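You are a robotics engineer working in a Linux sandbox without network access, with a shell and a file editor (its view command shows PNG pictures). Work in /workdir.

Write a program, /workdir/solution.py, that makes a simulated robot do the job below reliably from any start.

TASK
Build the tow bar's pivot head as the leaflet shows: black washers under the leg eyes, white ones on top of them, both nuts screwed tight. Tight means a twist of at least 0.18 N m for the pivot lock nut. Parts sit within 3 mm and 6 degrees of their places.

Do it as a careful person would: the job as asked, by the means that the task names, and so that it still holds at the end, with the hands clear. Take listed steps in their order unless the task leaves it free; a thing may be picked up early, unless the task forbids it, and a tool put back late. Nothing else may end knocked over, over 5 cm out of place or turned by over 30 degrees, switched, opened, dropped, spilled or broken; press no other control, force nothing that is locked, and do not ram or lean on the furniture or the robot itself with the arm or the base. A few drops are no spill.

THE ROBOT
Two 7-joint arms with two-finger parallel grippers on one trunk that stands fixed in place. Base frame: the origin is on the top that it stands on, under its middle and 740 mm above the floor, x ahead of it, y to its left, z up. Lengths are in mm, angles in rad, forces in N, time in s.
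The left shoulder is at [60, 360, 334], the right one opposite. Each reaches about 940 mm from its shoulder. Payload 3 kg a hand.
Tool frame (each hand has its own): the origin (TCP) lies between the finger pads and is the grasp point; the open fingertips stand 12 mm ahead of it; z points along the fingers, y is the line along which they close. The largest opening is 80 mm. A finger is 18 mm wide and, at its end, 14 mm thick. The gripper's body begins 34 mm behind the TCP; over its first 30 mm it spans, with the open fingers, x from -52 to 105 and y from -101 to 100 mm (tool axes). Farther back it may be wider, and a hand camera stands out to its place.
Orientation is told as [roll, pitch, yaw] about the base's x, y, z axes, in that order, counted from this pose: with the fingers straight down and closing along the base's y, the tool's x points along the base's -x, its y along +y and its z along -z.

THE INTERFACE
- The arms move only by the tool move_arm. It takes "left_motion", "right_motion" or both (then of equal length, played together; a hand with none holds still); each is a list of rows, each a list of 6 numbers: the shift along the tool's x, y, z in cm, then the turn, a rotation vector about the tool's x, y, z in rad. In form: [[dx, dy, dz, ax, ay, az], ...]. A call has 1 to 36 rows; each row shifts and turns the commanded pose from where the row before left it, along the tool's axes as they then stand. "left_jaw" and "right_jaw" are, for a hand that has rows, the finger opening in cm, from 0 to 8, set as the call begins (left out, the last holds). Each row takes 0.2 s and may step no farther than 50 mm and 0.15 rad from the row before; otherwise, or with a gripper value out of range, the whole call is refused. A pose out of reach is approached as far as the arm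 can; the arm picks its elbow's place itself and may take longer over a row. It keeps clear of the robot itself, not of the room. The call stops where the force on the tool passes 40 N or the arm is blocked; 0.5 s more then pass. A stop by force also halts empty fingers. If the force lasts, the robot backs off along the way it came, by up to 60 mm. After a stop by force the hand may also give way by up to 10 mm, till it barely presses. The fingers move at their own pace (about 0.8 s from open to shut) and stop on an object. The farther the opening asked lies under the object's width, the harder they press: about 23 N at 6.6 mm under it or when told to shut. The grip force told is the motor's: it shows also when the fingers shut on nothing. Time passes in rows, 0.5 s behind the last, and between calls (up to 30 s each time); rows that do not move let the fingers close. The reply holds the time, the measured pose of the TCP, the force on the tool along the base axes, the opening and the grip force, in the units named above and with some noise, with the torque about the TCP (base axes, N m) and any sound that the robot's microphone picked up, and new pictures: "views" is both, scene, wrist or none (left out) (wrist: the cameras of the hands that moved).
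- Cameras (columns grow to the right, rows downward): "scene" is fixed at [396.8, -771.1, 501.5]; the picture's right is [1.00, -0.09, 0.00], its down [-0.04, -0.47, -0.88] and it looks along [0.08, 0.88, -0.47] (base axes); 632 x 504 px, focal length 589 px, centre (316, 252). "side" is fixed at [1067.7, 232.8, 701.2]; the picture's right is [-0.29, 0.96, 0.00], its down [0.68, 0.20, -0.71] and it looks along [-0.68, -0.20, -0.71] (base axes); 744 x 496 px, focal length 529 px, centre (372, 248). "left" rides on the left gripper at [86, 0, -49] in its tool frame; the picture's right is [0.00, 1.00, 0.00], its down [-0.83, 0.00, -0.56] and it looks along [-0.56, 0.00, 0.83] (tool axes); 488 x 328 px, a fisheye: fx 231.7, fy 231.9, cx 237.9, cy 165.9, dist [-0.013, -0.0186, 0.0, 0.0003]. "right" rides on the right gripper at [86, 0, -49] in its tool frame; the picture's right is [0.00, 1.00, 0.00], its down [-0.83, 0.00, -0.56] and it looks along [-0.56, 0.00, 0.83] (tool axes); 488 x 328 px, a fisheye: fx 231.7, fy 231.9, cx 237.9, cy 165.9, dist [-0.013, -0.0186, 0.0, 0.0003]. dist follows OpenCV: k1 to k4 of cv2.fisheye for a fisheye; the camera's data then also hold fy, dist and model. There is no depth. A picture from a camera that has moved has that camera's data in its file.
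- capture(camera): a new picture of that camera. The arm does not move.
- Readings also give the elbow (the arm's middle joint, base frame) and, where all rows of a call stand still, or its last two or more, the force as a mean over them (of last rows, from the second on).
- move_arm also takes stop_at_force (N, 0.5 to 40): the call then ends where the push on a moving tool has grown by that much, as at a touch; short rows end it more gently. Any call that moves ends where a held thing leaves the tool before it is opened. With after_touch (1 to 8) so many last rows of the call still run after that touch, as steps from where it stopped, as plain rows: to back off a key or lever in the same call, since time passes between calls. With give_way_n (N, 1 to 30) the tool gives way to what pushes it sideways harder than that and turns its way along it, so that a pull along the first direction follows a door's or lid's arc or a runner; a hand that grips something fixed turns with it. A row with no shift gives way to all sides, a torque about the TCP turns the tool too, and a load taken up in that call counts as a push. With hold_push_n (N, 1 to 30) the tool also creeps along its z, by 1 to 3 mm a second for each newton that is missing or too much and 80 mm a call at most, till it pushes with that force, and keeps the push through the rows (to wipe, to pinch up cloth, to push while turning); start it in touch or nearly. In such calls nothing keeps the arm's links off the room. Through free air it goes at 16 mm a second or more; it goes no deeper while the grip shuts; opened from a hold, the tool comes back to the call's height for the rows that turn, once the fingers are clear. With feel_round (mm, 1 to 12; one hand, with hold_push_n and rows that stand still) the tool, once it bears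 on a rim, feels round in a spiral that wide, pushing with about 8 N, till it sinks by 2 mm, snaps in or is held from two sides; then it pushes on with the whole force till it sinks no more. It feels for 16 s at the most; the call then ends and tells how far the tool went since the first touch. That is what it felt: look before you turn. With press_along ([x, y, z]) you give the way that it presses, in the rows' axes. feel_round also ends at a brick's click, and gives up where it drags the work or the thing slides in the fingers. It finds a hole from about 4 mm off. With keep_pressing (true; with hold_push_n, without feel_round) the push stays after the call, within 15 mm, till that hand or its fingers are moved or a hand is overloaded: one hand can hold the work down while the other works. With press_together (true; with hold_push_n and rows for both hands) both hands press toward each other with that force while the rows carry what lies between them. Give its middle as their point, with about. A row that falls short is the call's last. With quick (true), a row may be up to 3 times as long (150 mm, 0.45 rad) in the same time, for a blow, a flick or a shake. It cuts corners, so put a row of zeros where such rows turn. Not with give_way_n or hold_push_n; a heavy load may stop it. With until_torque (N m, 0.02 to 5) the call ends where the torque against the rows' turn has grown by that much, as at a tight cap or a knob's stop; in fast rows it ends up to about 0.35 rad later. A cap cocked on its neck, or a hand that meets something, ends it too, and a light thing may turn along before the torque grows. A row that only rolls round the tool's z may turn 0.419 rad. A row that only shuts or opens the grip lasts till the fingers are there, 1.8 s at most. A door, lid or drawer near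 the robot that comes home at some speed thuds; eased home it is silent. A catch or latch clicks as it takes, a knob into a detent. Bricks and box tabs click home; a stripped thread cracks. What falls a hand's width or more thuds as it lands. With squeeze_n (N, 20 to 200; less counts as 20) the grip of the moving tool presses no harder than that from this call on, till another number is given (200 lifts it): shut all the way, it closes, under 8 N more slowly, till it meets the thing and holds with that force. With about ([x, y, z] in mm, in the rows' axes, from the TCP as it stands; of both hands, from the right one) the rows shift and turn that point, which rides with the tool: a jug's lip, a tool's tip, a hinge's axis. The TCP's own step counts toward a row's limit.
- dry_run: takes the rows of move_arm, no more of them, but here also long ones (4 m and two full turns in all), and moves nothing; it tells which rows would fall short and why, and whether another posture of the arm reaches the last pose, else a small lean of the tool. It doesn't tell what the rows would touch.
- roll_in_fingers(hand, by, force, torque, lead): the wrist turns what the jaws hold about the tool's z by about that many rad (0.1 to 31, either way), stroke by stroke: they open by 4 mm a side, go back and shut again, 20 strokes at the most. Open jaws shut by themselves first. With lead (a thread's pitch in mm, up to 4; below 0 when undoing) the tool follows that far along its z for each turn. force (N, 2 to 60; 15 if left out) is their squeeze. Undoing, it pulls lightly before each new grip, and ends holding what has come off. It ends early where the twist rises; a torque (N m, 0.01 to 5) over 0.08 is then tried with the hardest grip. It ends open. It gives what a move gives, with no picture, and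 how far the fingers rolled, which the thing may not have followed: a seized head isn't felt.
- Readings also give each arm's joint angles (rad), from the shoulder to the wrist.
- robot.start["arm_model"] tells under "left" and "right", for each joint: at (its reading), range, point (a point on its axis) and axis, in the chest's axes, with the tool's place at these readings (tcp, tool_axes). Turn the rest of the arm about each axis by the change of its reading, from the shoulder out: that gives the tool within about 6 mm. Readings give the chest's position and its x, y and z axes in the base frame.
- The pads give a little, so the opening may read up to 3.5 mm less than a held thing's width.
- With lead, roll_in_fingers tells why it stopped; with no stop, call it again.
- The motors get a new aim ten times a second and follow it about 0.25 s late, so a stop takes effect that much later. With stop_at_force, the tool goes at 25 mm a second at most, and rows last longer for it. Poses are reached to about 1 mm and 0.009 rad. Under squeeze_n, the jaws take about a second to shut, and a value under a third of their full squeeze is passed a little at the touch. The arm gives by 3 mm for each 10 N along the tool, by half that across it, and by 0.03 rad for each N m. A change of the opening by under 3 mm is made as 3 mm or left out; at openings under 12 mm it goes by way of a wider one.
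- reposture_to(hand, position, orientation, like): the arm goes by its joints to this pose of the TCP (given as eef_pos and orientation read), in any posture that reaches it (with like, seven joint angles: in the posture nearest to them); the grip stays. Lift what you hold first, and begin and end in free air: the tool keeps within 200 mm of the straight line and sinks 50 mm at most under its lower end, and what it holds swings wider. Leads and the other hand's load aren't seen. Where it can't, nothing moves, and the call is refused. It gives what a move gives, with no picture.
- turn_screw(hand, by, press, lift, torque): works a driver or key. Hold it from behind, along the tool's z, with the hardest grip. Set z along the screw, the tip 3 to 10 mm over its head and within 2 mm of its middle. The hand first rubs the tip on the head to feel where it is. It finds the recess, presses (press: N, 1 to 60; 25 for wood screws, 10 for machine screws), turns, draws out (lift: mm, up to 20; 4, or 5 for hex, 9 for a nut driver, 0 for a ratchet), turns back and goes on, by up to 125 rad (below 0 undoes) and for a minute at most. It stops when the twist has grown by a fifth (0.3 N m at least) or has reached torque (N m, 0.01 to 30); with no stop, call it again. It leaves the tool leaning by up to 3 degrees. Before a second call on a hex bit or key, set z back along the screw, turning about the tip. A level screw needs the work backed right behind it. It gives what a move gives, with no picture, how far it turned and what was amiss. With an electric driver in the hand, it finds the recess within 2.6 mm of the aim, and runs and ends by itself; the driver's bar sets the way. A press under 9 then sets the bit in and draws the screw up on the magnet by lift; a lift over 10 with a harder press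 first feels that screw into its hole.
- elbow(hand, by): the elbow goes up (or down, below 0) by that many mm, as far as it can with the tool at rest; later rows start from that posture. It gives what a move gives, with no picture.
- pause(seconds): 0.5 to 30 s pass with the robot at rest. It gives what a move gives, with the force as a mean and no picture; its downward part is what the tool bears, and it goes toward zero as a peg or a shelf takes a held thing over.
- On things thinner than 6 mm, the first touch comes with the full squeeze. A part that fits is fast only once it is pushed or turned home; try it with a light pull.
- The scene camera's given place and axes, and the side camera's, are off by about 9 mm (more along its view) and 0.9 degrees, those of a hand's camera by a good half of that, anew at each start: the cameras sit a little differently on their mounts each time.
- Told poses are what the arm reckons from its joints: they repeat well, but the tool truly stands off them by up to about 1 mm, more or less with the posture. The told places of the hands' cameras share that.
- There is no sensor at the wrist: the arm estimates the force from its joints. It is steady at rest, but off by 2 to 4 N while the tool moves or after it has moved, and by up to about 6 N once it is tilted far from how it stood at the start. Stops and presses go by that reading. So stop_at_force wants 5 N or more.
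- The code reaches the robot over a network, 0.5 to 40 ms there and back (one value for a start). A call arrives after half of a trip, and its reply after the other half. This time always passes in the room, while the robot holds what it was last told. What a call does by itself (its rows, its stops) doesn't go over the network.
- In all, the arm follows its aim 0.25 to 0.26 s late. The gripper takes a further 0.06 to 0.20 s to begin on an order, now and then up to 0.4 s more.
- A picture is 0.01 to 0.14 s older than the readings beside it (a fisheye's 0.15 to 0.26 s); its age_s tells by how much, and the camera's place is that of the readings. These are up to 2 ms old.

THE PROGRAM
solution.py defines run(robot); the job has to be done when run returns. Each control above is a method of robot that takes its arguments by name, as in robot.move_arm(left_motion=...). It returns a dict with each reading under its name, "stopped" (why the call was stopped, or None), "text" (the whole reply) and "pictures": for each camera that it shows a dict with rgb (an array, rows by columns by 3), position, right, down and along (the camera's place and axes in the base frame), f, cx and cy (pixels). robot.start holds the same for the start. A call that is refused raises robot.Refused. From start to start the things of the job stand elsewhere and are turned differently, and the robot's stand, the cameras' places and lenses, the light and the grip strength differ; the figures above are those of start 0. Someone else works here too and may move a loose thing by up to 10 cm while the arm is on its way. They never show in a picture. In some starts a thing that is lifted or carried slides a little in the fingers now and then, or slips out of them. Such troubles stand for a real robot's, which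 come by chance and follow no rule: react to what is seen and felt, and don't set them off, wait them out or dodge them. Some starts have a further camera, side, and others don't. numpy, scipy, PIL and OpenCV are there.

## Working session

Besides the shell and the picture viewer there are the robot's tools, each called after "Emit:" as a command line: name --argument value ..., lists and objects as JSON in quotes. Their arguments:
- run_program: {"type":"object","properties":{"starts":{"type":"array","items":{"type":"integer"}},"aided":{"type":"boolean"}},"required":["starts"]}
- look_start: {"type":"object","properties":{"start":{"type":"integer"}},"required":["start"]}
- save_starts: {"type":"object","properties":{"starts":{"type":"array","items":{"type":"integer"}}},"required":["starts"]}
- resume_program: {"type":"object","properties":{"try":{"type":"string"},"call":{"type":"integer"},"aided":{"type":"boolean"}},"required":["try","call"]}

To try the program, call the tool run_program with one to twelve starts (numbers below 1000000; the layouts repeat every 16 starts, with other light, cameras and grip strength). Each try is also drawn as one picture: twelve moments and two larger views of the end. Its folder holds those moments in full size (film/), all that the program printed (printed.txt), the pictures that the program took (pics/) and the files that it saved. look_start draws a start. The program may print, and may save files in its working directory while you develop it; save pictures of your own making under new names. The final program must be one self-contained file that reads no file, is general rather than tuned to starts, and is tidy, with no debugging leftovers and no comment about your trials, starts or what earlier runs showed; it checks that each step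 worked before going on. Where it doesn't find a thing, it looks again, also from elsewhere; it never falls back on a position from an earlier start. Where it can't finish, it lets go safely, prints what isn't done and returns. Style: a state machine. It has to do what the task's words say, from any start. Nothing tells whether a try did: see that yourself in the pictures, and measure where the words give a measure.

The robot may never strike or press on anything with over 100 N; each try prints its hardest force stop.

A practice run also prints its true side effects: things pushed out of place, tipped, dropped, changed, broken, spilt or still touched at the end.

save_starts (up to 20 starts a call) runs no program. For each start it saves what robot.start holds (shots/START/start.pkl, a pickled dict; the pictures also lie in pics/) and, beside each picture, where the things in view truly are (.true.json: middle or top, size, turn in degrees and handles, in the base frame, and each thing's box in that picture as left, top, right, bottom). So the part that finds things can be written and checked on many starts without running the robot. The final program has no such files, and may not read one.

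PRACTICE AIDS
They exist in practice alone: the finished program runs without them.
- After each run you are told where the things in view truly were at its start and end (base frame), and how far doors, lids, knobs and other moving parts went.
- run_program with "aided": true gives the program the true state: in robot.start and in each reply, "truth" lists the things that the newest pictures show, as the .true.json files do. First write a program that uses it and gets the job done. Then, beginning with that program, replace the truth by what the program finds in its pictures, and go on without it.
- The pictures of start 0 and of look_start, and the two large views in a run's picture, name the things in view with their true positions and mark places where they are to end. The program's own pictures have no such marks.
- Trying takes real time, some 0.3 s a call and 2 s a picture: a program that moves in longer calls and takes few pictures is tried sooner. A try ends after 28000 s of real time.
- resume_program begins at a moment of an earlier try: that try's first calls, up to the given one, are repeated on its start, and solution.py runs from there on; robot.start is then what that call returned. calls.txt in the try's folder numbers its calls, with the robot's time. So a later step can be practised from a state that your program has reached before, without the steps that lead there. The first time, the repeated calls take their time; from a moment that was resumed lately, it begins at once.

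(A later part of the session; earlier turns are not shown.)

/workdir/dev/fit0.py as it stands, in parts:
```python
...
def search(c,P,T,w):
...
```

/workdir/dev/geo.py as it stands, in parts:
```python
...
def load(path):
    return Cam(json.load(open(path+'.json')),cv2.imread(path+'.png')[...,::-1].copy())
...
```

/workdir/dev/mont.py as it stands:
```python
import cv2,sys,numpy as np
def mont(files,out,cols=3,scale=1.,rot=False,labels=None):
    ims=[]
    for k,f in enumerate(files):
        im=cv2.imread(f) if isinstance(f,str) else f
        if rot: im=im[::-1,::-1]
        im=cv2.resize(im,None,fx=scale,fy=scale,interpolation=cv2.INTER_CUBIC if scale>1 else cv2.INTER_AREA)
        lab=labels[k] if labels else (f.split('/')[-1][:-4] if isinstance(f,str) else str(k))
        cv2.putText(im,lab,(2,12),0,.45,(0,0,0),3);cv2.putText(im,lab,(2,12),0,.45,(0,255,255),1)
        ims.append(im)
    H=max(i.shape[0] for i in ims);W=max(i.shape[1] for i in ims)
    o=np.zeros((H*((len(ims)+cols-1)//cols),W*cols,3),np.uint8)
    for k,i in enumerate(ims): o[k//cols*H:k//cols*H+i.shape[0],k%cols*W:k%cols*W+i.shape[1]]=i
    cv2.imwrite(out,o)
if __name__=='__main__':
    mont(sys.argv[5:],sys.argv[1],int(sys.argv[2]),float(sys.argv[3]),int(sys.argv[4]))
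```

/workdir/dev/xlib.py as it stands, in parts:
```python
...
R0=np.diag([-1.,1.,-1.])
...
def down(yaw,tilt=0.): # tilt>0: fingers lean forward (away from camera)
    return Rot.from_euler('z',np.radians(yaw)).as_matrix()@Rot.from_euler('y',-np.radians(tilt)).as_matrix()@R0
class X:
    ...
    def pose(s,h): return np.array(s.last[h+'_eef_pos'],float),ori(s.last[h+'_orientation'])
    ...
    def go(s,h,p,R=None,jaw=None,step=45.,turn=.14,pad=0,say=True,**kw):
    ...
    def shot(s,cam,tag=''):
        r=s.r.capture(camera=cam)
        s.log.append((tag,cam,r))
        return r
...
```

View /workdir/tmp/a.png

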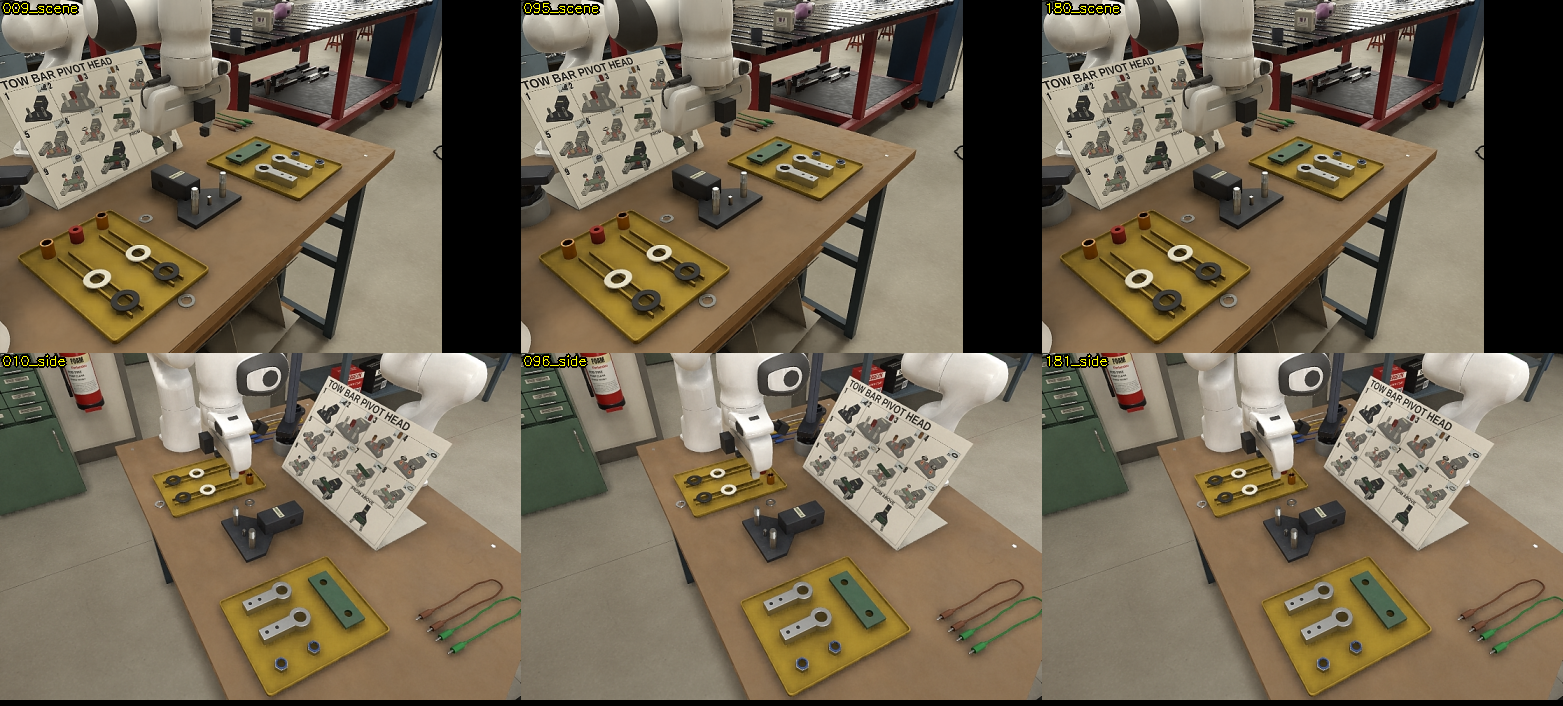

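```bash
cd /workdir; cat >> dev/xlib.py <<'E'
def fk(robot,h,q):
    m=robot.start['arm_model'][h]; p=np.array(m['tcp'],float); R=np.array(m['tool_axes']).T
    for i in range(6,-1,-1):
        T=Rot.from_rotvec(np.array(m['axis'][i])*(q[i]-m['at'][i])).as_matrix(); a=np.array(m['point'][i])
        p=a+T@(p-a); R=T@R
    return p+robot.start['chest position'],R
def joints(x,h,q):
    p,R=fk(x.r,h,q); o=Rot.from_matrix(R@R0).as_euler('xyz')
    x.last=x.r.reposture_to(hand=h,position=[float(v) for v in p],orientation=[float(v) for v in o],like=[float(v) for v in q])
    x.cmd[h]=x.pose(h)
    print('JOINTS',x.last['time'],np.round(q,2),x.last[h+'_joint angles'],np.round(p),x.last[h+'_eef_pos'],x.last['stopped'])
def seq(x,h,pts):
    rows=[];(p0,R)=x.cmd[h]; y0=pts[0][1];t0=0
    for p,y,t in pts[1:]:
        n=max(1,int(np.ceil(abs(y-y0)/60)))
        for k in range(1,n+1):
            pk=p0+(np.array(p)-p0)/(n-k+1); Rk=down(y0+(y-y0)*k/n,t0+(t-t0)*k/n)
            rows+=x.rows(h,pk,Rk,9999,9,start=(p0,R)); p0,R=pk,Rk
        y0=y;t0=t
    return rows
def brief(t):
    import re
    m=re.findall(r'short by ([\d.]+) mm',t)
    return f" {'ok' if 'short' not in t else (m[-1][:-2] if m else '?')+('B' if 'body' in t else '')+('O' if 'other arm' in t else '')+('J' if 'joint' in t else '')+('P' if 'another' in t else ''):>5}"
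E
cat > dev/e6.py <<'E'
def run(robot):
    x=X(robot)
    P=[(103,-196),(207,-275),(254,-346),(142,-276),(216,-352),(195,-379),(245,-391)]
    x.go('right',[350,-600,520],down(-40),say=False)
    x.go('left',[450,100,330],down(-30),say=False)
    x.go('left',[400,-60,200],down(-45))
    print(P)
    for f in (-30,0,30,55,0,-60,-90,-120,-150):
        try: joints(x,'right',[np.radians(f),-.2 if f>-70 else .2,np.radians(-90-f),1.7,0,1.4,0])
        except robot.Refused as e: print(f,e); continue
        line=''
        for p in P:
            b=np.degrees(np.arctan2(p[1]+360,p[0]-60))
            for d,tl in ((-180,0),(-180,10),(-180,18)):
                yaw=b+d
                line+=brief(robot.dry_run(left_motion=seq(x,'left',[(None,-45),((330,-150,110),yaw,tl),((*p,90),yaw,tl),((*p,13),yaw,tl)]))['text'])
            line+=' |'
        print(f,line)
E
cat dev/xlib.py dev/e6.py > solution.py
```

```text
(no output)
```

Emit:
run_program --starts '[0]'

```text
start 0: the program ran to its end; ended at 32 s after 201 calls; force stops 0; side effects: none; picture: runs/009_start0/film.png
truly, at the start (base frame, mm): tow bar yoke middle [396.0, 43.0, 37.0], turned 45.0 degrees; pivot bushing middle [134.0, -148.0, 20.0], turned 45.0 degrees; black thrust washer middle [290.0, -283.0, 15.0], turned 45.0 degrees; leg eye middle [614.0, 110.0, 16.0], turned 45.0 degrees; white thrust washer middle [237.0, -230.0, 15.0], turned 45.0 degrees; pivot bolt washer middle [388.0, -278.0, 2.0], turned 96.0 degrees; pivot bushing middle [219.0, -64.0, 20.0], turned 45.0 degrees; black thrust washer middle [354.0, -219.0, 15.0], turned 45.0 degrees; leg eye middle [668.0, 164.0, 16.0], turned 45.0 degrees; white thrust washer middle [301.0, -166.0, 15.0], turned 45.0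 degrees; pivot bolt washer middle [304.0, -35.0, 2.0], turned -50.0 degrees; leg bumper middle [177.0, -106.0, 18.0], turned 45.0 degrees; yoke top plate middle [569.0, 251.0, 17.0], turned 45.0 degrees; pivot lock nut middle [749.0, 176.0, 12.0], turned 45.0 degrees; pivot lock nut middle [696.0, 229.0, 12.0], turned 45.0 degrees; pivot leg tray middle [629.0, 191.0, 7.0], turned 45.0 degrees
truly, at the end (base frame, mm): tow bar yoke middle [396.0, 43.0, 37.0], turned 45.0 degrees; pivot bushing middle [134.0, -148.0, 20.0], turned 45.0 degrees; black thrust washer middle [290.0, -283.0, 15.0], turned 45.0 degrees; leg eye middle [614.0, 110.0, 16.0], turned 45.0 degrees; white thrust washer middle [237.0, -230.0, 15.0], turned 45.0 degrees; pivot bolt washer middle [388.0, -278.0, 2.0], turned 96.0 degrees; pivot bushing middle [219.0, -64.0, 20.0], turned 45.0 degrees; black thrust washer middle [354.0, -219.0, 15.0], turned 45.0 degrees; leg eye middle [668.0, 164.0, 16.0], turned 45.0 degrees; white thrust washer middle [301.0, -166.0, 15.0], turned 45.0 degrees; pivot bolt washer middle [304.0, -35.0, 2.0], turned -50.0 degrees; leg bumper middle [177.0, -106.0, 18.0], turned 45.0 degrees; yoke top plate middle [569.0, 251.0, 17.0], turned 45.0 degrees; pivot lock nut middle [749.0, 176.0, 12.0], turned 45.0 degrees; pivot lock nut middle [696.0, 229.0, 12.0], turned 45.0 degrees; pivot washer tray middle [255.0, -184.0, 7.0], turned 45.0 degrees
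ok |    ok    ok    ok |   70O   33O   23B |  35OP  12OP    ok |   78O   56O  33OP |  54OP  21OP    ok |
JOINTS 11.7 [ 0.   -0.2  -1.57  1.7   0.    1.4   0.  ] [-0.009, -0.204, -1.559, 1.702, -0.005, 1.4, 0.003] [  31. -930.  476.] [31.6, -929.9, 476.7] None
0   25OP    ok    ok |    ok    ok    ok |    ok    ok    ok |   41B   33B   23B |    ok    ok    ok |   45B   22B   8OP |    ok    ok    ok |
JOINTS 14.9 [ 0.52 -0.2  -2.09  1.7   0.    1.4   0.  ] [0.48, -0.209, -2.044, 1.705, -0.01, 1.395, 0.007] [  40. -942.  420.] [39.7, -941.8, 419.7] None
30     ok    ok    ok |    ok    ok    ok |    ok    ok    ok |   41B   33B   23B |    ok    ok    ok |   40B   21B  71BP |    ok    ok    ok |
JOINTS 17.1 [ 0.96 -0.2  -2.53  1.7   0.    1.4   0.  ] [0.86, -0.216, -2.419, 1.698, -0.024, 1.401, 0.016] [  49. -946.  384.] [48.5, -946.7, 384.0] None
55     ok    ok    ok |    ok    ok    ok |    ok    ok    ok |   41B   33B   23B |   6OP    ok    ok |   42O   22O  75BP |    ok    ok    10 |
JOINTS 20.1 [ 0.   -0.2  -1.57  1.7   0.    1.4   0.  ] [-0.005, -0.208, -1.562, 1.702, -0.005, 1.398, 0.003] [  31. -930.  476.] [30.9, -930.6, 476.2] None
0   25OP    ok    ok |    ok    ok    ok |    ok    ok    ok |   41B   33B   23B |    ok    ok    ok |   45B   22B   8OP |    ok    ok    ok |
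JOINTS 23.4 [-1.05 -0.2  -0.52  1.7   0.    1.4   0.  ] [-1.037, -0.201, -0.534, 1.698, -0.002, 1.403, -0.002] [  41. -897.  575.] [40.2, -896.9, 575.1] None
-60     ok    ok    ok |  25OP    ok    ok |  11OP    ok    ok |   77O   33O   23B |  58OP  23OP  12OP |   92O   67O  56OP |  64OP  54OP   32O |
JOINTS 26.0 [-1.57  0.2   0.    1.7   0.    1.4   0.  ] [-1.534, 0.199, -0.042, 1.703, 0.009, 1.398, -0.01] [  60. -948.  363.] [59.9, -947.6, 362.8] None
-90     ok    ok    ok |    ok    ok    ok |    ok    ok    ok |   41O   33B   23B |  50OP    ok    ok |   86O   33O  33OP |  32OP  32OP   21O |
JOINTS 28.4 [-2.09  0.2   0.52  1.7   0.    1.4   0.  ] [-2.018, 0.194, 0.44, 1.698, 0.014, 1.401, -0.009] [  51. -947.  378.] [50.5, -947.2, 378.4] None
-120     ok    ok    ok |    ok    ok    ok |    ok    ok    ok |   41B   33B   23B |  18OP    ok    ok |   54O   26O  69BP |    ok    ok    10 |
JOINTS 30.9 [-2.62  0.2   1.05  1.7   0.    1.4   0.  ] [-2.536, 0.175, 0.949, 1.7, 0.028, 1.4, -0.023] [  40. -942.  420.] [39.6, -942.1, 420.3] None
-150     ok    ok    ok |    ok    ok    ok |    ok    ok    ok |   41B   33B   23B |    ok    ok    ok |   40B   21B  71BP |    ok    ok    ok |
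```

```bash
cd /workdir; cat > dev/e6.py <<'E'
def run(robot):
    x=X(robot)
    x.go('right',[350,-600,520],down(-40),say=False)
    x.go('left',[450,100,330],down(-30),say=False)
    x.go('left',[400,-300,200],down(0),jaw=40)
    x.shot('scene')
    x.go('left',[400,-300,200],down(-90),jaw=40)
    x.shot('scene')
    x.go('left',[400,-60,200],down(-45),jaw=40)
    for p,fs in (((142,-276),(30,)),((195,-379),(-5,10))):
      for f in fs:
        joints(x,'right',[np.radians(f),-.2,np.radians(-90-f),1.7,0,1.4,0])
        b=np.degrees(np.arctan2(p[1]+360,p[0]-60))
        for d in (-40,-20,0,20,40,-160,-180,-200):
            line=''
            yaw=b+d
            for tl in ((-20,-25,-30,-35,-40,-45) if d>-100 else (15,18,21)):
                t=np.radians(tl); z=12*np.cos(t)+9*abs(np.sin(t))
                off=np.sign(tl)*(9*np.cos(t)-12*abs(np.sin(t)))
                q=np.array(p)+off*np.array([np.cos(np.radians(yaw)),np.sin(np.radians(yaw))])
                line+=brief(robot.dry_run(left_motion=seq(x,'left',[(None,-45),((330,-150,110),yaw,tl),((*q,50),yaw,tl),((*q,z),yaw,tl)]))['text'])
            print(p,f,d,round(yaw),line)
E
cat dev/xlib.py dev/e6.py > solution.py
```

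```text
(no output)
```

Emit:
run_program --starts '[0]'

```text
start 0: the program ran to its end; ended at 25 s after 127 calls; force stops 0; side effects: none; picture: runs/010_start0/film.png
truly, at the start (base frame, mm): tow bar yoke middle [396.0, 43.0, 37.0], turned 45.0 degrees; pivot bushing middle [134.0, -148.0, 20.0], turned 45.0 degrees; black thrust washer middle [290.0, -283.0, 15.0], turned 45.0 degrees; leg eye middle [614.0, 110.0, 16.0], turned 45.0 degrees; white thrust washer middle [237.0, -230.0, 15.0], turned 45.0 degrees; pivot bolt washer middle [388.0, -278.0, 2.0], turned 96.0 degrees; pivot bushing middle [219.0, -64.0, 20.0], turned 45.0 degrees; black thrust washer middle [354.0, -219.0, 15.0], turned 45.0 degrees; leg eye middle [668.0, 164.0, 16.0], turned 45.0 degrees; white thrust washer middle [301.0, -166.0, 15.0], turned 45.0 degrees; pivot bolt washer middle [304.0, -35.0, 2.0], turned -50.0 degrees; leg bumper middle [177.0, -106.0, 18.0], turned 45.0 degrees; yoke top plate middle [569.0, 251.0, 17.0], turned 45.0 degrees; pivot lock nut middle [749.0, 176.0, 12.0], turned 45.0 degrees; pivot lock nut middle [696.0, 229.0, 12.0], turned 45.0 degrees; pivot leg tray middle [629.0, 191.0, 7.0], turned 45.0 degrees
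truly, at the end (base frame, mm): tow bar yoke middle [396.0, 43.0, 37.0], turned 45.0 degrees; pivot bushing middle [134.0, -148.0, 20.0], turned 45.0 degrees; black thrust washer middle [290.0, -283.0, 15.0], turned 45.0 degrees; leg eye middle [614.0, 110.0, 16.0], turned 45.0 degrees; white thrust washer middle [237.0, -230.0, 15.0], turned 45.0 degrees; pivot bolt washer middle [388.0, -278.0, 2.0], turned 96.0 degrees; pivot bushing middle [219.0, -64.0, 20.0], turned 45.0 degrees; black thrust washer middle [354.0, -219.0, 15.0], turned 45.0 degrees; leg eye middle [668.0, 164.0, 16.0], turned 45.0 degrees; white thrust washer middle [301.0, -166.0, 15.0], turned 45.0 degrees; pivot bolt washer middle [304.0, -35.0, 2.0], turned -50.0 degrees; leg bumper middle [177.0, -106.0, 18.0], turned 45.0 degrees; yoke top plate middle [569.0, 251.0, 17.0], turned 45.0 degrees; pivot lock nut middle [749.0, 176.0, 12.0], turned 45.0 degrees; pivot lock nut middle [696.0, 229.0, 12.0], turned 45.0 degrees; pivot washer tray middle [255.0, -184.0, 7.0], turned 45.0 degrees
t8.5 left go [ 400. -300.  200.] err [ 1.1 -0.1  1.2] rot [ 0.     0.    -0.002] F [-1.1, -1.0, -1.7] T [0.06, -0.06, 0.01] w 40.0 g 0.1 stop 
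t12.3 left go [ 400. -300.  200.] err [-0.6 -0.1 -0.4] rot [0.    0.    0.002] F [0.7, -0.1, -1.3] T [-0.12, 0.15, 0.03] w 40.0 g 0.1 stop 
t14.2 left go [400. -60. 200.] err [-0.3 -0.1  0.3] rot [-0.006 -0.     0.   ] F [-0.3, -1.1, -3.0] T [0.11, -0.01, -0.09] w 40.0 g 0.0 stop 
JOINTS 17.6 [ 0.52 -0.2  -2.09  1.7   0.    1.4   0.  ] [0.473, -0.223, -2.032, 1.696, -0.023, 1.403, 0.014] [  40. -942.  420.] [39.7, -942.2, 419.7] None
(142, -276) 30 -40 6    55B   47B   41B   29B   19B   19B
(142, -276) 30 -20 26    69B   59B   49B   29B   17B    9B
(142, -276) 30 0 46    70B   59B   47B   31B   17B    7B
(142, -276) 30 20 66    65B   58B   47B   31B   18B    9B
(142, -276) 30 40 86    44B   41B   37B   29B   20B   21B
(142, -276) 30 -160 -114    37B   33B   30B
(142, -276) 30 -180 -134    34B   30B   25B
(142, -276) 30 -200 -154    37B   33B   30B
JOINTS 20.9 [-0.09 -0.2  -1.48  1.7   0.    1.4   0.  ] [-0.089, -0.192, -1.485, 1.7, 0.007, 1.401, -0.003] [  30. -928.  486.] [30.3, -927.8, 486.2] None
(195, -379) -5 -40 -48    81B   61B    64    92   123   153
(195, -379) -5 -20 -28    58B   51B   43B    53    76   101
(195, -379) -5 0 -8    77B   66B   51B   33B    11    24
(195, -379) -5 20 12    80B   66B   51B   34B   14B    ok
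(195, -379) -5 40 32    79B   65B   47B   27B   36B    ok
(195, -379) -5 -160 -168    27B   20B   12B
(195, -379) -5 -180 -188    23B   14B    3B
(195, -379) -5 -200 -208    27B   20B   11B
JOINTS 23.7 [ 0.17 -0.2  -1.75  1.7   0.    1.4   0.  ] [0.164, -0.215, -1.724, 1.698, -0.017, 1.405, 0.012] [  33. -935.  457.] [33.9, -934.6, 457.2] None
(195, -379) 10 -40 -48    81B   61B    64    92   123   153
(195, -379) 10 -20 -28    58B   51B   43B    53    76   101
(195, -379) 10 0 -8    77B   66B   51B   33B    11    24
(195, -379) 10 20 12    80B   66B   51B   34B   14B    ok
(195, -379) 10 40 32    79B   65B   47B   27B   36B    ok
(195, -379) 10 -160 -168    27B   20B   12B
(195, -379) 10 -180 -188    23B   14B    3B
(195, -379) 10 -200 -208    27B   20B   11B
```

```bash
cd /workdir; P=runs/010_start0/pics; grep -v JOINTS runs/010_start0/printed.txt | tail -24 | cut -c1-80 | head -9; python3 dev/mont.py tmp/a.png 2 1.2 0 $(ls $P/*scene.png | tail -n 2)
```

```text
(142, -276) 30 -40 6    55B   47B   41B   29B   19B   19B
(142, -276) 30 -20 26    69B   59B   49B   29B   17B    9B
(142, -276) 30 0 46    70B   59B   47B   31B   17B    7B
(142, -276) 30 20 66    65B   58B   47B   31B   18B    9B
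(142, -276) 30 40 86    44B   41B   37B   29B   20B   21B
(142, -276) 30 -160 -114    37B   33B   30B
(142, -276) 30 -180 -134    34B   30B   25B
(142, -276) 30 -200 -154    37B   33B   30B
(195, -379) -5 -40 -48    81B   61B    64    92   123   153
```

View /workdir/tmp/a.png

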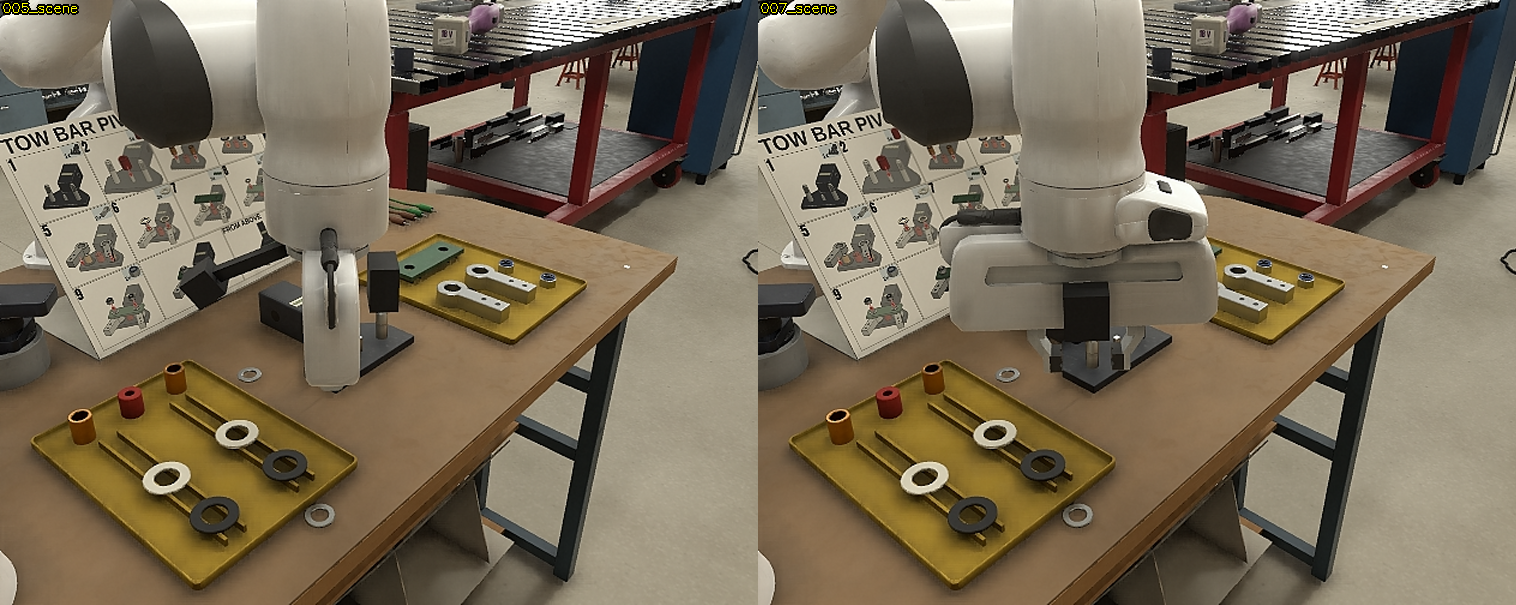

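```bash
cd /workdir; cat > dev/e6.py <<'E'
def run(robot):
    x=X(robot)
    def limit(h,y0,b,yaw,tl,lo=90,hi=180):
        u=np.array([np.cos(np.radians(b)),np.sin(np.radians(b))]); t=np.radians(tl); z=12*np.cos(t)+9*abs(np.sin(t))
        off=np.sign(tl)*(9*np.cos(t)-12*abs(np.sin(t)))*np.array([np.cos(np.radians(yaw)),np.sin(np.radians(yaw))])
        B=np.array([60,-360])
        pts=[(None,y0),((*(B+u*(230 if h=='left' else 300)+off),z+60),yaw,tl)]+[((*(B+u*r+off),z),yaw,tl) for r in range(hi,lo,-4)]
        rows=seq(x,h,pts); n=len(rows)-len(pts)+2
        t=robot.dry_run(**{h+'_motion':rows})['text']
        import re
        m=re.search(r'\(row (\d+): (.*?); short by ([\d.]+)',t)
        if not m: return '  all'
        k=int(m[1])-n
        return f" {hi-4*(k-1)+float(m[3]):.0f}{'B' if 'body' in m[2] else 'O' if 'other' in m[2] else 'J'}" if k>0 else f' x{k}{m[2][:12]}'
    x.go('right',[350,-600,520],down(-40),say=False)
    x.go('left',[450,100,330],down(-30),say=False)
    x.go('left',[400,-60,200],down(-45),jaw=36)
    joints(x,'right',[np.radians(20),-.2,np.radians(-110),1.7,0,1.4,0])
    for b in (46,-8):
        for d in (-60,-40,-20,0,20,40,60,-140,-160,-180,-200,-220):
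            print('L',b,d,''.join(limit('left',-45,b,b+d,tl) for tl in ((-35,-40,-45,-50,-55,-60) if d>-100 else (0,10,15,20,25))))
    x.go('left',[500,-120,80],down(-45,-40),jaw=0,say=False)
    for tl in (-45,-50,-55,-60,15,20,25):
        if tl==15: x.go('left',[500,-120,150],down(-45,0),say=False); x.go('left',[500,-120,150],down(-135,0),say=False)
        R=down(-45 if tl<0 else -135,tl); t=np.radians(tl)
        x.go('left',[500,-120,45],R,say=False)
        x.go('left',[500,-120,5],R,step=2,stop_at_force=6,say=False); print('touch',tl,x.pose('left')[0][2],round(12*np.cos(t)+9*abs(np.sin(t)),1))
        x.go('left',[500,-120,60],R,say=False)
    x.go('left',[500,-120,300],down(-45),say=False)
    x.go('left',[400,600,400],down(0),say=False)
    joints(x,'right',[.4,0,0,2.,0,1.14,-1.5])
    x.go('right',[400,-200,200],down(110),jaw=36)
    for b in (46,-8):
        for d in (140,160,180,200):
            print('R',b,d,''.join(limit('right',110,b,b+d,tl) for tl in (-35,-40,-45,-50,-55,-60)))
E
cat dev/xlib.py dev/e6.py > solution.py
```

```text
(no output)
```

Emit:
run_program --starts '[0]'

```text
start 0: the program ran to its end; ended at 79 s after 214 calls; force stops 0; side effects: none; picture: runs/011_start0/film.png
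truly, at the start (base frame, mm): tow bar yoke middle [396.0, 43.0, 37.0], turned 45.0 degrees; pivot bushing middle [134.0, -148.0, 20.0], turned 45.0 degrees; black thrust washer middle [290.0, -283.0, 15.0], turned 45.0 degrees; leg eye middle [614.0, 110.0, 16.0], turned 45.0 degrees; white thrust washer middle [237.0, -230.0, 15.0], turned 45.0 degrees; pivot bolt washer middle [388.0, -278.0, 2.0], turned 96.0 degrees; pivot bushing middle [219.0, -64.0, 20.0], turned 45.0 degrees; black thrust washer middle [354.0, -219.0, 15.0], turned 45.0 degrees; leg eye middle [668.0, 164.0, 16.0], turned 45.0 degrees; white thrust washer middle [301.0, -166.0, 15.0], turned 45.0 degrees; pivot bolt washer middle [304.0, -35.0, 2.0], turned -50.0 degrees; leg bumper middle [177.0, -106.0, 18.0], turned 45.0 degrees; yoke top plate middle [569.0, 251.0, 17.0], turned 45.0 degrees; pivot lock nut middle [749.0, 176.0, 12.0], turned 45.0 degrees; pivot lock nut middle [696.0, 229.0, 12.0], turned 45.0 degrees; pivot leg tray middle [629.0, 191.0, 7.0], turned 45.0 degrees
truly, at the end (base frame, mm): tow bar yoke middle [396.0, 43.0, 37.0], turned 45.0 degrees; pivot bushing middle [134.0, -148.0, 20.0], turned 45.0 degrees; black thrust washer middle [290.0, -283.0, 15.0], turned 45.0 degrees; leg eye middle [614.0, 110.0, 16.0], turned 45.0 degrees; white thrust washer middle [237.0, -230.0, 15.0], turned 45.0 degrees; pivot bolt washer middle [388.0, -278.0, 2.0], turned 96.0 degrees; pivot bushing middle [219.0, -64.0, 20.0], turned 45.0 degrees; black thrust washer middle [354.0, -219.0, 15.0], turned 45.0 degrees; leg eye middle [668.0, 164.0, 16.0], turned 45.0 degrees; white thrust washer middle [301.0, -166.0, 15.0], turned 45.0 degrees; pivot bolt washer middle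 [304.0, -35.0, 2.0], turned -50.0 degrees; leg bumper middle [177.0, -106.0, 18.0], turned 45.0 degrees; yoke top plate middle [569.0, 251.0, 17.0], turned 45.0 degrees; pivot lock nut middle [749.0, 176.0, 12.0], turned 45.0 degrees; pivot lock nut middle [696.0, 229.0, 12.0], turned 45.0 degrees; pivot washer tray middle [255.0, -184.0, 7.0], turned 45.0 degrees
truly, parts that move: tow bar swivel fork turns from 0 (shut) to 90 (open) degrees: -0 at the start, -0 to -0 on the way, -0 at the end
.2  -1.92  1.7   0.    1.4   0.  ] [0.307, -0.225, -1.862, 1.7, -0.026, 1.4, 0.019] [  36. -939.  438.] [36.4, -939.1, 437.7] None
L 46 -60  165B 160B 154B 148B 142B 137B
L 46 -40  149B 143B 136B 128B 121B 112B
L 46 -20  157B 148B 139B 128B 119B 109B
L 46 0  156B 146B 135B 126B 115B 105B
L 46 20  157B 148B 139B 128B 119B 109B
L 46 40  149B 143B 136B 128B 120B 113B
L 46 60  166B 164B 196B 245B x0joint 5 at i x0joint 5 at i
L 46 -140  158B 157B 152B 145B 139B
L 46 -160  160B 158B 152B 145B 140B
L 46 -180  157B 155B 150B 143B 136B
L 46 -200  160B 158B 151B 145B 140B
L 46 -220  172B 157B 151B 144B 139B
L -8 -60  x0the arm is s x0the arm is s x0the arm is s x0the arm is s x0the arm is s x0the arm is s
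L -8 -40  x0the arm is s x0the arm is s x0the arm is s x0the arm is s x0the arm is s x0the arm is s
L -8 -20  x0the arm is s x0the arm is s x0the arm is s x0the arm is s x0the arm is s x0the arm is s
L -8 0  x0the arm is s x0the arm is s x0the arm is s x0the arm is s x0the arm is s x0the arm is s
L -8 20  152B x0the arm is s x0the arm is s x0the arm is s x0the arm is s x0the arm is s
L -8 40  143B 137B 131B 124B 117B 109B
L -8 60  166B 161B 156B 152B 146B 142B
L -8 -140  164O 158B 153B 146B 141B
L -8 -160  156O 154B 147B 141B 136B
L -8 -180  156B 151B 147B x0the arm is s x0the arm is s
L -8 -200  156O 154B x0the arm is s x0the arm is s x0the arm is s
L -8 -220  164B x0the arm is s x0the arm is s x0the arm is s x0the arm is s
touch -45 54.8 14.8
touch -50 68.0 14.6
touch -55 102.5 14.3
touch -60 114.6 13.8
touch 15 115.2 13.9
touch 20 114.7 14.4
touch 25 115.4 14.7
JOINTS 75.2 [ 0.4   0.    0.    2.    0.    1.14 -1.5 ] [0.607, 0.0, -0.204, 2.002, -0.003, 1.14, -1.496] [ 571. -144.  358.] [569.9, -143.2, 357.7] None
t77.0 right go [ 400. -200.  200.] err [ 0.1 -0.5  0.8] rot [ 0.     0.    -0.004] F [0.1, -0.7, 0.5] T [0.14, -0.03, 0.02] w 36.3 g 0.0 stop 
R 46 140  223B 236B 247B 258B 268B 275B
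R 46 160  258J 281J 301J x0joint 4 at i x0the arm woul x0the arm woul
R 46 180  x0joint 5 at i x0joint 5 at i x0joint 5 at i x0joint 5 at i x0joint 4, 5 a x0joint 4 at i
R 46 200  x0the arm woul x0the arm woul x0joint 5 at i x0the arm woul x0joint 5 at i x0joint 5 at i
R -8 140  244J 263J 275J 284B 285B 274B
R -8 160  256J 279J 300J x0joint 4 at i x0joint 4 at i x0joint 4 at i
R -8 180  x0joint 5 at i x0joint 5 at i x0joint 5 at i x0joint 4, 5 a x0joint 4 at i x0joint 4 at i
R -8 200  x0joint 5 at i x0joint 5 at i x0joint 5 at i x0joint 5 at i x0the arm woul x0joint 4, 5 a
```

```bash
cd /workdir; cat > dev/e6.py <<'E'
def run(robot):
    x=X(robot);h='right'
    x.go('left',[400,600,400],down(0),say=False)
    x.go(h,[410,-120,150],down(-45,-40),jaw=0)
    for tl in (-40,-45,-50,-55,-60):
        R=down(-45,tl); t=np.radians(tl)
        x.go(h,[410,-120,45],R,say=False)
        x.go(h,[410,-120,5],R,step=2,stop_at_force=6); print('touch',tl,x.pose(h)[0][2],round(12*np.cos(t)+9*abs(np.sin(t)),1))
        x.shot('scene')
        x.go(h,[410,-120,60],R,say=False)
    x.go(h,[410,-120,150],down(0,0),say=False)
    x.go(h,[480,-110,150],down(135,0),say=False)
    for tl,j in ((0,0),(0,36),(15,36),(20,36),(25,36)):
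        R=down(135+60,tl); t=np.radians(tl)
        x.go(h,[450,-130,45],R,say=False,jaw=j)
        x.go(h,[450,-130,5],R,step=2,stop_at_force=6); print('touch',tl,x.pose(h)[0][2],round(12*np.cos(t)+9*abs(np.sin(t)),1))
        x.go(h,[450,-130,60],R,say=False)
E
cat dev/xlib.py dev/e6.py > solution.py
```

```text
(no output)
```

Emit:
run_program --starts '[0]'

```text
start 0: the program ran to its end; ended at 66 s after 39 calls; force stops 1, the hardest at 40 N; side effects: none; picture: runs/012_start0/film.png
truly, at the start (base frame, mm): tow bar yoke middle [396.0, 43.0, 37.0], turned 45.0 degrees; pivot bushing middle [134.0, -148.0, 20.0], turned 45.0 degrees; black thrust washer middle [290.0, -283.0, 15.0], turned 45.0 degrees; leg eye middle [614.0, 110.0, 16.0], turned 45.0 degrees; white thrust washer middle [237.0, -230.0, 15.0], turned 45.0 degrees; pivot bolt washer middle [388.0, -278.0, 2.0], turned 96.0 degrees; pivot bushing middle [219.0, -64.0, 20.0], turned 45.0 degrees; black thrust washer middle [354.0, -219.0, 15.0], turned 45.0 degrees; leg eye middle [668.0, 164.0, 16.0], turned 45.0 degrees; white thrust washer middle [301.0, -166.0, 15.0], turned 45.0 degrees; pivot bolt washer middle [304.0, -35.0, 2.0], turned -50.0 degrees; leg bumper middle [177.0, -106.0, 18.0], turned 45.0 degrees; yoke top plate middle [569.0, 251.0, 17.0], turned 45.0 degrees; pivot lock nut middle [749.0, 176.0, 12.0], turned 45.0 degrees; pivot lock nut middle [696.0, 229.0, 12.0], turned 45.0 degrees; pivot leg tray middle [629.0, 191.0, 7.0], turned 45.0 degrees
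truly, at the end (base frame, mm): tow bar yoke middle [396.0, 43.0, 37.0], turned 45.0 degrees; pivot bushing middle [134.0, -148.0, 20.0], turned 45.0 degrees; black thrust washer middle [290.0, -283.0, 15.0], turned 45.0 degrees; leg eye middle [614.0, 110.0, 16.0], turned 45.0 degrees; white thrust washer middle [237.0, -230.0, 15.0], turned 45.0 degrees; pivot bolt washer middle [388.0, -278.0, 2.0], turned 96.0 degrees; pivot bushing middle [219.0, -64.0, 20.0], turned 45.0 degrees; black thrust washer middle [354.0, -219.0, 15.0], turned 45.0 degrees; leg eye middle [668.0, 164.0, 16.0], turned 45.0 degrees; white thrust washer middle [301.0, -166.0, 15.0], turned 45.0 degrees; pivot bolt washer middle [304.0, -35.0, 2.0], turned -50.0 degrees; leg bumper middle [177.0, -106.0, 18.0], turned 45.0 degrees; yoke top plate middle [569.0, 251.0, 17.0], turned 45.0 degrees; pivot lock nut middle [749.0, 176.0, 12.0], turned 45.0 degrees; pivot lock nut middle [696.0, 229.0, 12.0], turned 45.0 degrees; pivot washer tray middle [255.0, -184.0, 7.0], turned 45.0 degrees
t5.1 right go [ 410. -120.  150.] err [-0.1  0.1  0.2] rot [ 0.001  0.001 -0.005] F [1.0, 0.0, 0.5] T [-0.15, -0.02, -0.03] w 0.0 g 16.0 stop 
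t10.3 right go [ 410. -120.    5.] err [ 0.6 -0.8 10.3] rot [ 0.     0.002 -0.002] F [-1.2, 2.2, -1.4] T [-0.28, -0.21, -0.07] w 0.0 g 15.0 stop stopped in row 17 (right hand): the force on the tool change
touch -40 15.3 15.0
t16.0 right go [ 410. -120.    5.] err [ 0.5 -0.6 10.2] rot [-0.001  0.001 -0.   ] F [-0.1, -1.0, 1.5] T [0.02, -0.13, -0.13] w 0.0 g 15.0 stop stopped in row 17 (right hand): the force on the tool change
touch -45 15.2 14.8
t21.6 right go [ 410. -120.    5.] err [ 0.2 -0.9  9.8] rot [-0.     0.001 -0.001] F [1.6, 0.3, 2.6] T [-0.26, -0.05, -0.05] w 0.0 g 15.8 stop stopped in row 18 (right hand): the force on the tool change
touch -50 14.8 14.6
t27.4 right go [ 410. -120.    5.] err [ 0.  -0.1 11.5] rot [-0.004 -0.003  0.001] F [1.4, -0.3, 1.5] T [-0.17, 0.01, 0.02] w 0.0 g 15.5 stop stopped in row 17 (right hand): the force on the tool change
touch -55 16.5 14.3
t32.1 right go [ 410. -120.    5.] err [-0.3 -0.6 17.6] rot [-0.001 -0.001  0.003] F [-0.4, 1.9, 1.0] T [-0.29, -0.26, -0.05] w 0.0 g 15.1 stop stopped in row 13 (right hand): the force on the tool change
touch -60 22.6 13.8
t43.7 right go [ 450. -130.    5.] err [ 0.1 -1.1 29.4] rot [ 0.005  0.007 -0.   ] F [1.0, -3.9, 0.5] T [0.4, 0.12, 0.08] w 0.0 g 15.1 stop stopped in row 8 (right hand): the force on the tool changed
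touch 0 34.4 12.0
t47.6 right go [ 450. -130.    5.] err [-0.3 -0.6 30. ] rot [ 0.007  0.007 -0.   ] F [0.0, -0.7, -0.2] T [0.04, 0.05, 0.04] w 36.0 g 0.0 stop stopped in row 7 (right hand): the force on the tool passed 
touch 0 35.0 12.0
t53.5 right go [ 450. -130.    5.] err [ 0.  -0.1  9.3] rot [ 0.003  0.002 -0.003] F [-0.3, -0.9, 0.5] T [0.15, -0.04, -0.05] w 35.8 g 0.0 stop stopped in row 18 (right hand): the force on the tool change
touch 15 14.3 13.9
t59.1 right go [ 450. -130.    5.] err [ 0.2 -0.1  9.8] rot [ 0.004  0.005 -0.002] F [-0.1, 0.0, -0.1] T [0.04, -0.16, 0.03] w 35.8 g 0.1 stop stopped in row 17 (right hand): the force on the tool change
touch 20 14.8 14.4
t65.1 right go [ 450. -130.    5.] err [ 0.4 -0.9 10.2] rot [ 0.005  0.005 -0.003] F [-0.1, 2.2, 0.9] T [-0.19, -0.27, 0.15] w 36.0 g 0.4 stop stopped in row 18 (right hand): the force on the tool change
touch 25 15.2 14.7
```

```bash
cd /workdir; P=runs/012_start0/pics; grep touch runs/012_start0/printed.txt; python3 -c "
import sys,glob,cv2; sys.path.insert(0,'dev')
from mont import mont
mont([cv2.imread(f)[200:420,230:520] for f in sorted(glob.glob('$P/*scene.png'))[-3:]],'tmp/a.png',3,1.7)"
```

```text
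touch -40 15.3 15.0
touch -45 15.2 14.8
touch -50 14.8 14.6
touch -55 16.5 14.3
touch -60 22.6 13.8
touch 0 34.4 12.0
touch 0 35.0 12.0
touch 15 14.3 13.9
touch 20 14.8 14.4
touch 25 15.2 14.7
```

View /workdir/tmp/a.png

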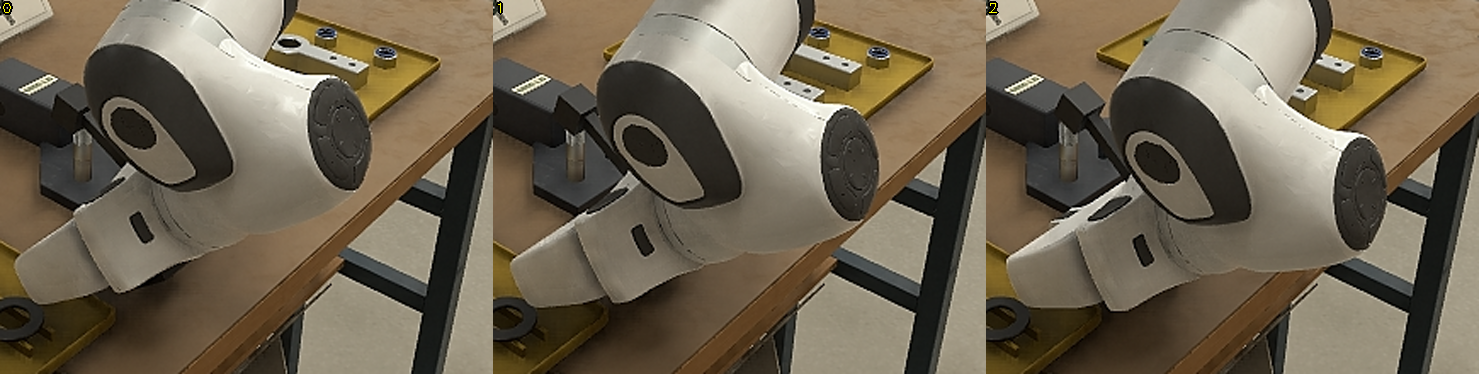

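```bash
cd /workdir; python3 -c "
import numpy as np
D=np.load('runs/005_start0/q.npy'); np.set_printoptions(linewidth=200,suppress=True,precision=2)
e=D[:,4:7]-D[:,:3]; dc=np.diff(D[:,:3],axis=0); dm=np.diff(D[:,4:7],axis=0)
for name,a in (('base',0),('tool',np.pi/4)):
    R=np.array([[np.cos(a),np.sin(a),0],[-np.sin(a),np.cos(a),0],[0,0,1]])
    m=D[:,4:7]@R.T
    for ax in range(3):
        qs=np.arange(.4,1.6,.005); s=[abs(np.exp(2j*np.pi*m[:,ax]/q).mean()) for q in qs]; s2=[np.cos(2*np.pi*np.diff(m[:,ax])/q).mean() for q in qs]
        print(name,ax,'abs',round(qs[np.argmax(s)],3),round(max(s),2),'diff',round(qs[np.argmax(s2)],3),round(max(s2),2),'err sd',(e@R.T)[:,ax].std().round(2),'corr w step',np.corrcoef((e@R.T)[1:,ax],np.sign((dc@R.T)[:,ax]))[0,1].round(2))
print(np.c_[dc,e[1:],(D[1:,9]-D[1:,3])*100][:24])
"
```

```text
base 0 abs 0.48 0.24 diff 0.405 0.14 err sd 0.4 corr w step 0.02
base 1 abs 0.83 0.32 diff 0.41 0.28 err sd 0.24 corr w step 0.07
base 2 abs 0.705 0.33 diff 1.115 0.34 err sd 0.26 corr w step -0.17
tool 0 abs 1.145 0.22 diff 1.195 0.18 err sd 0.3 corr w step 0.14
tool 1 abs 0.675 0.21 diff 1.245 0.24 err sd 0.35 corr w step -0.17
tool 2 abs 0.705 0.33 diff 1.115 0.34 err sd 0.26 corr w step -0.17
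[[ 1.06  3.86  3.39  0.12 -0.48  0.06 -0.14]
 [-1.62  0.13  1.26  0.44  0.19  0.3  -0.  ]
 [ 1.88 -5.41 -0.52  0.06  0.3   0.02  0.29]
 [ 0.03  3.05 -2.58  0.62  0.05  0.3   0.23]
 [-5.01 -2.5   2.23  0.03  0.05 -0.22 -0.55]
 [ 3.52  1.56  1.96 -0.39  0.2  -0.08 -0.12]
 [ 0.42  1.6  -1.85 -0.31  0.3   0.07  0.05]
 [-3.3   0.43 -0.98 -0.11 -0.03 -0.15  0.52]
 [ 2.1   1.01  2.45  0.28  0.06 -0.    0.36]
 [ 0.51 -3.41 -2.04  0.27  0.17 -0.17  0.43]
 [-1.08  3.41 -2.2   0.45  0.46 -0.06  0.13]
 [-1.85 -0.35  3.36  0.4  -0.3  -0.12 -0.03]
 [ 4.75 -4.64 -2.71 -0.16 -0.15  0.28  0.28]
 [-2.56  4.43 -0.63 -0.1   0.42  0.02 -0.18]
 [-0.27 -3.59 -0.84 -0.23  0.31  0.16 -0.32]
 [-0.64  2.84  0.65 -0.09  0.47  0.    0.22]
 [ 0.4  -3.4   2.58  0.01  0.17 -0.37  0.27]
 [ 0.45  5.09 -0.78  0.46  0.07  0.6   0.12]
 [ 1.08  0.24  2.69 -0.32 -0.07  0.01  0.2 ]
 [ 0.83 -2.99 -2.52 -0.25  0.22  0.12 -0.14]
 [-2.06  1.42  1.09 -0.09 -0.01  0.03  0.25]
 [-1.8  -0.03  1.3  -0.39  0.03 -0.46  0.13]
 [-0.6   0.81  0.32  0.41  0.32  0.11  0.16]
 [ 0.8   0.65 -0.55  0.01  0.06 -0.24 -0.47]]
```

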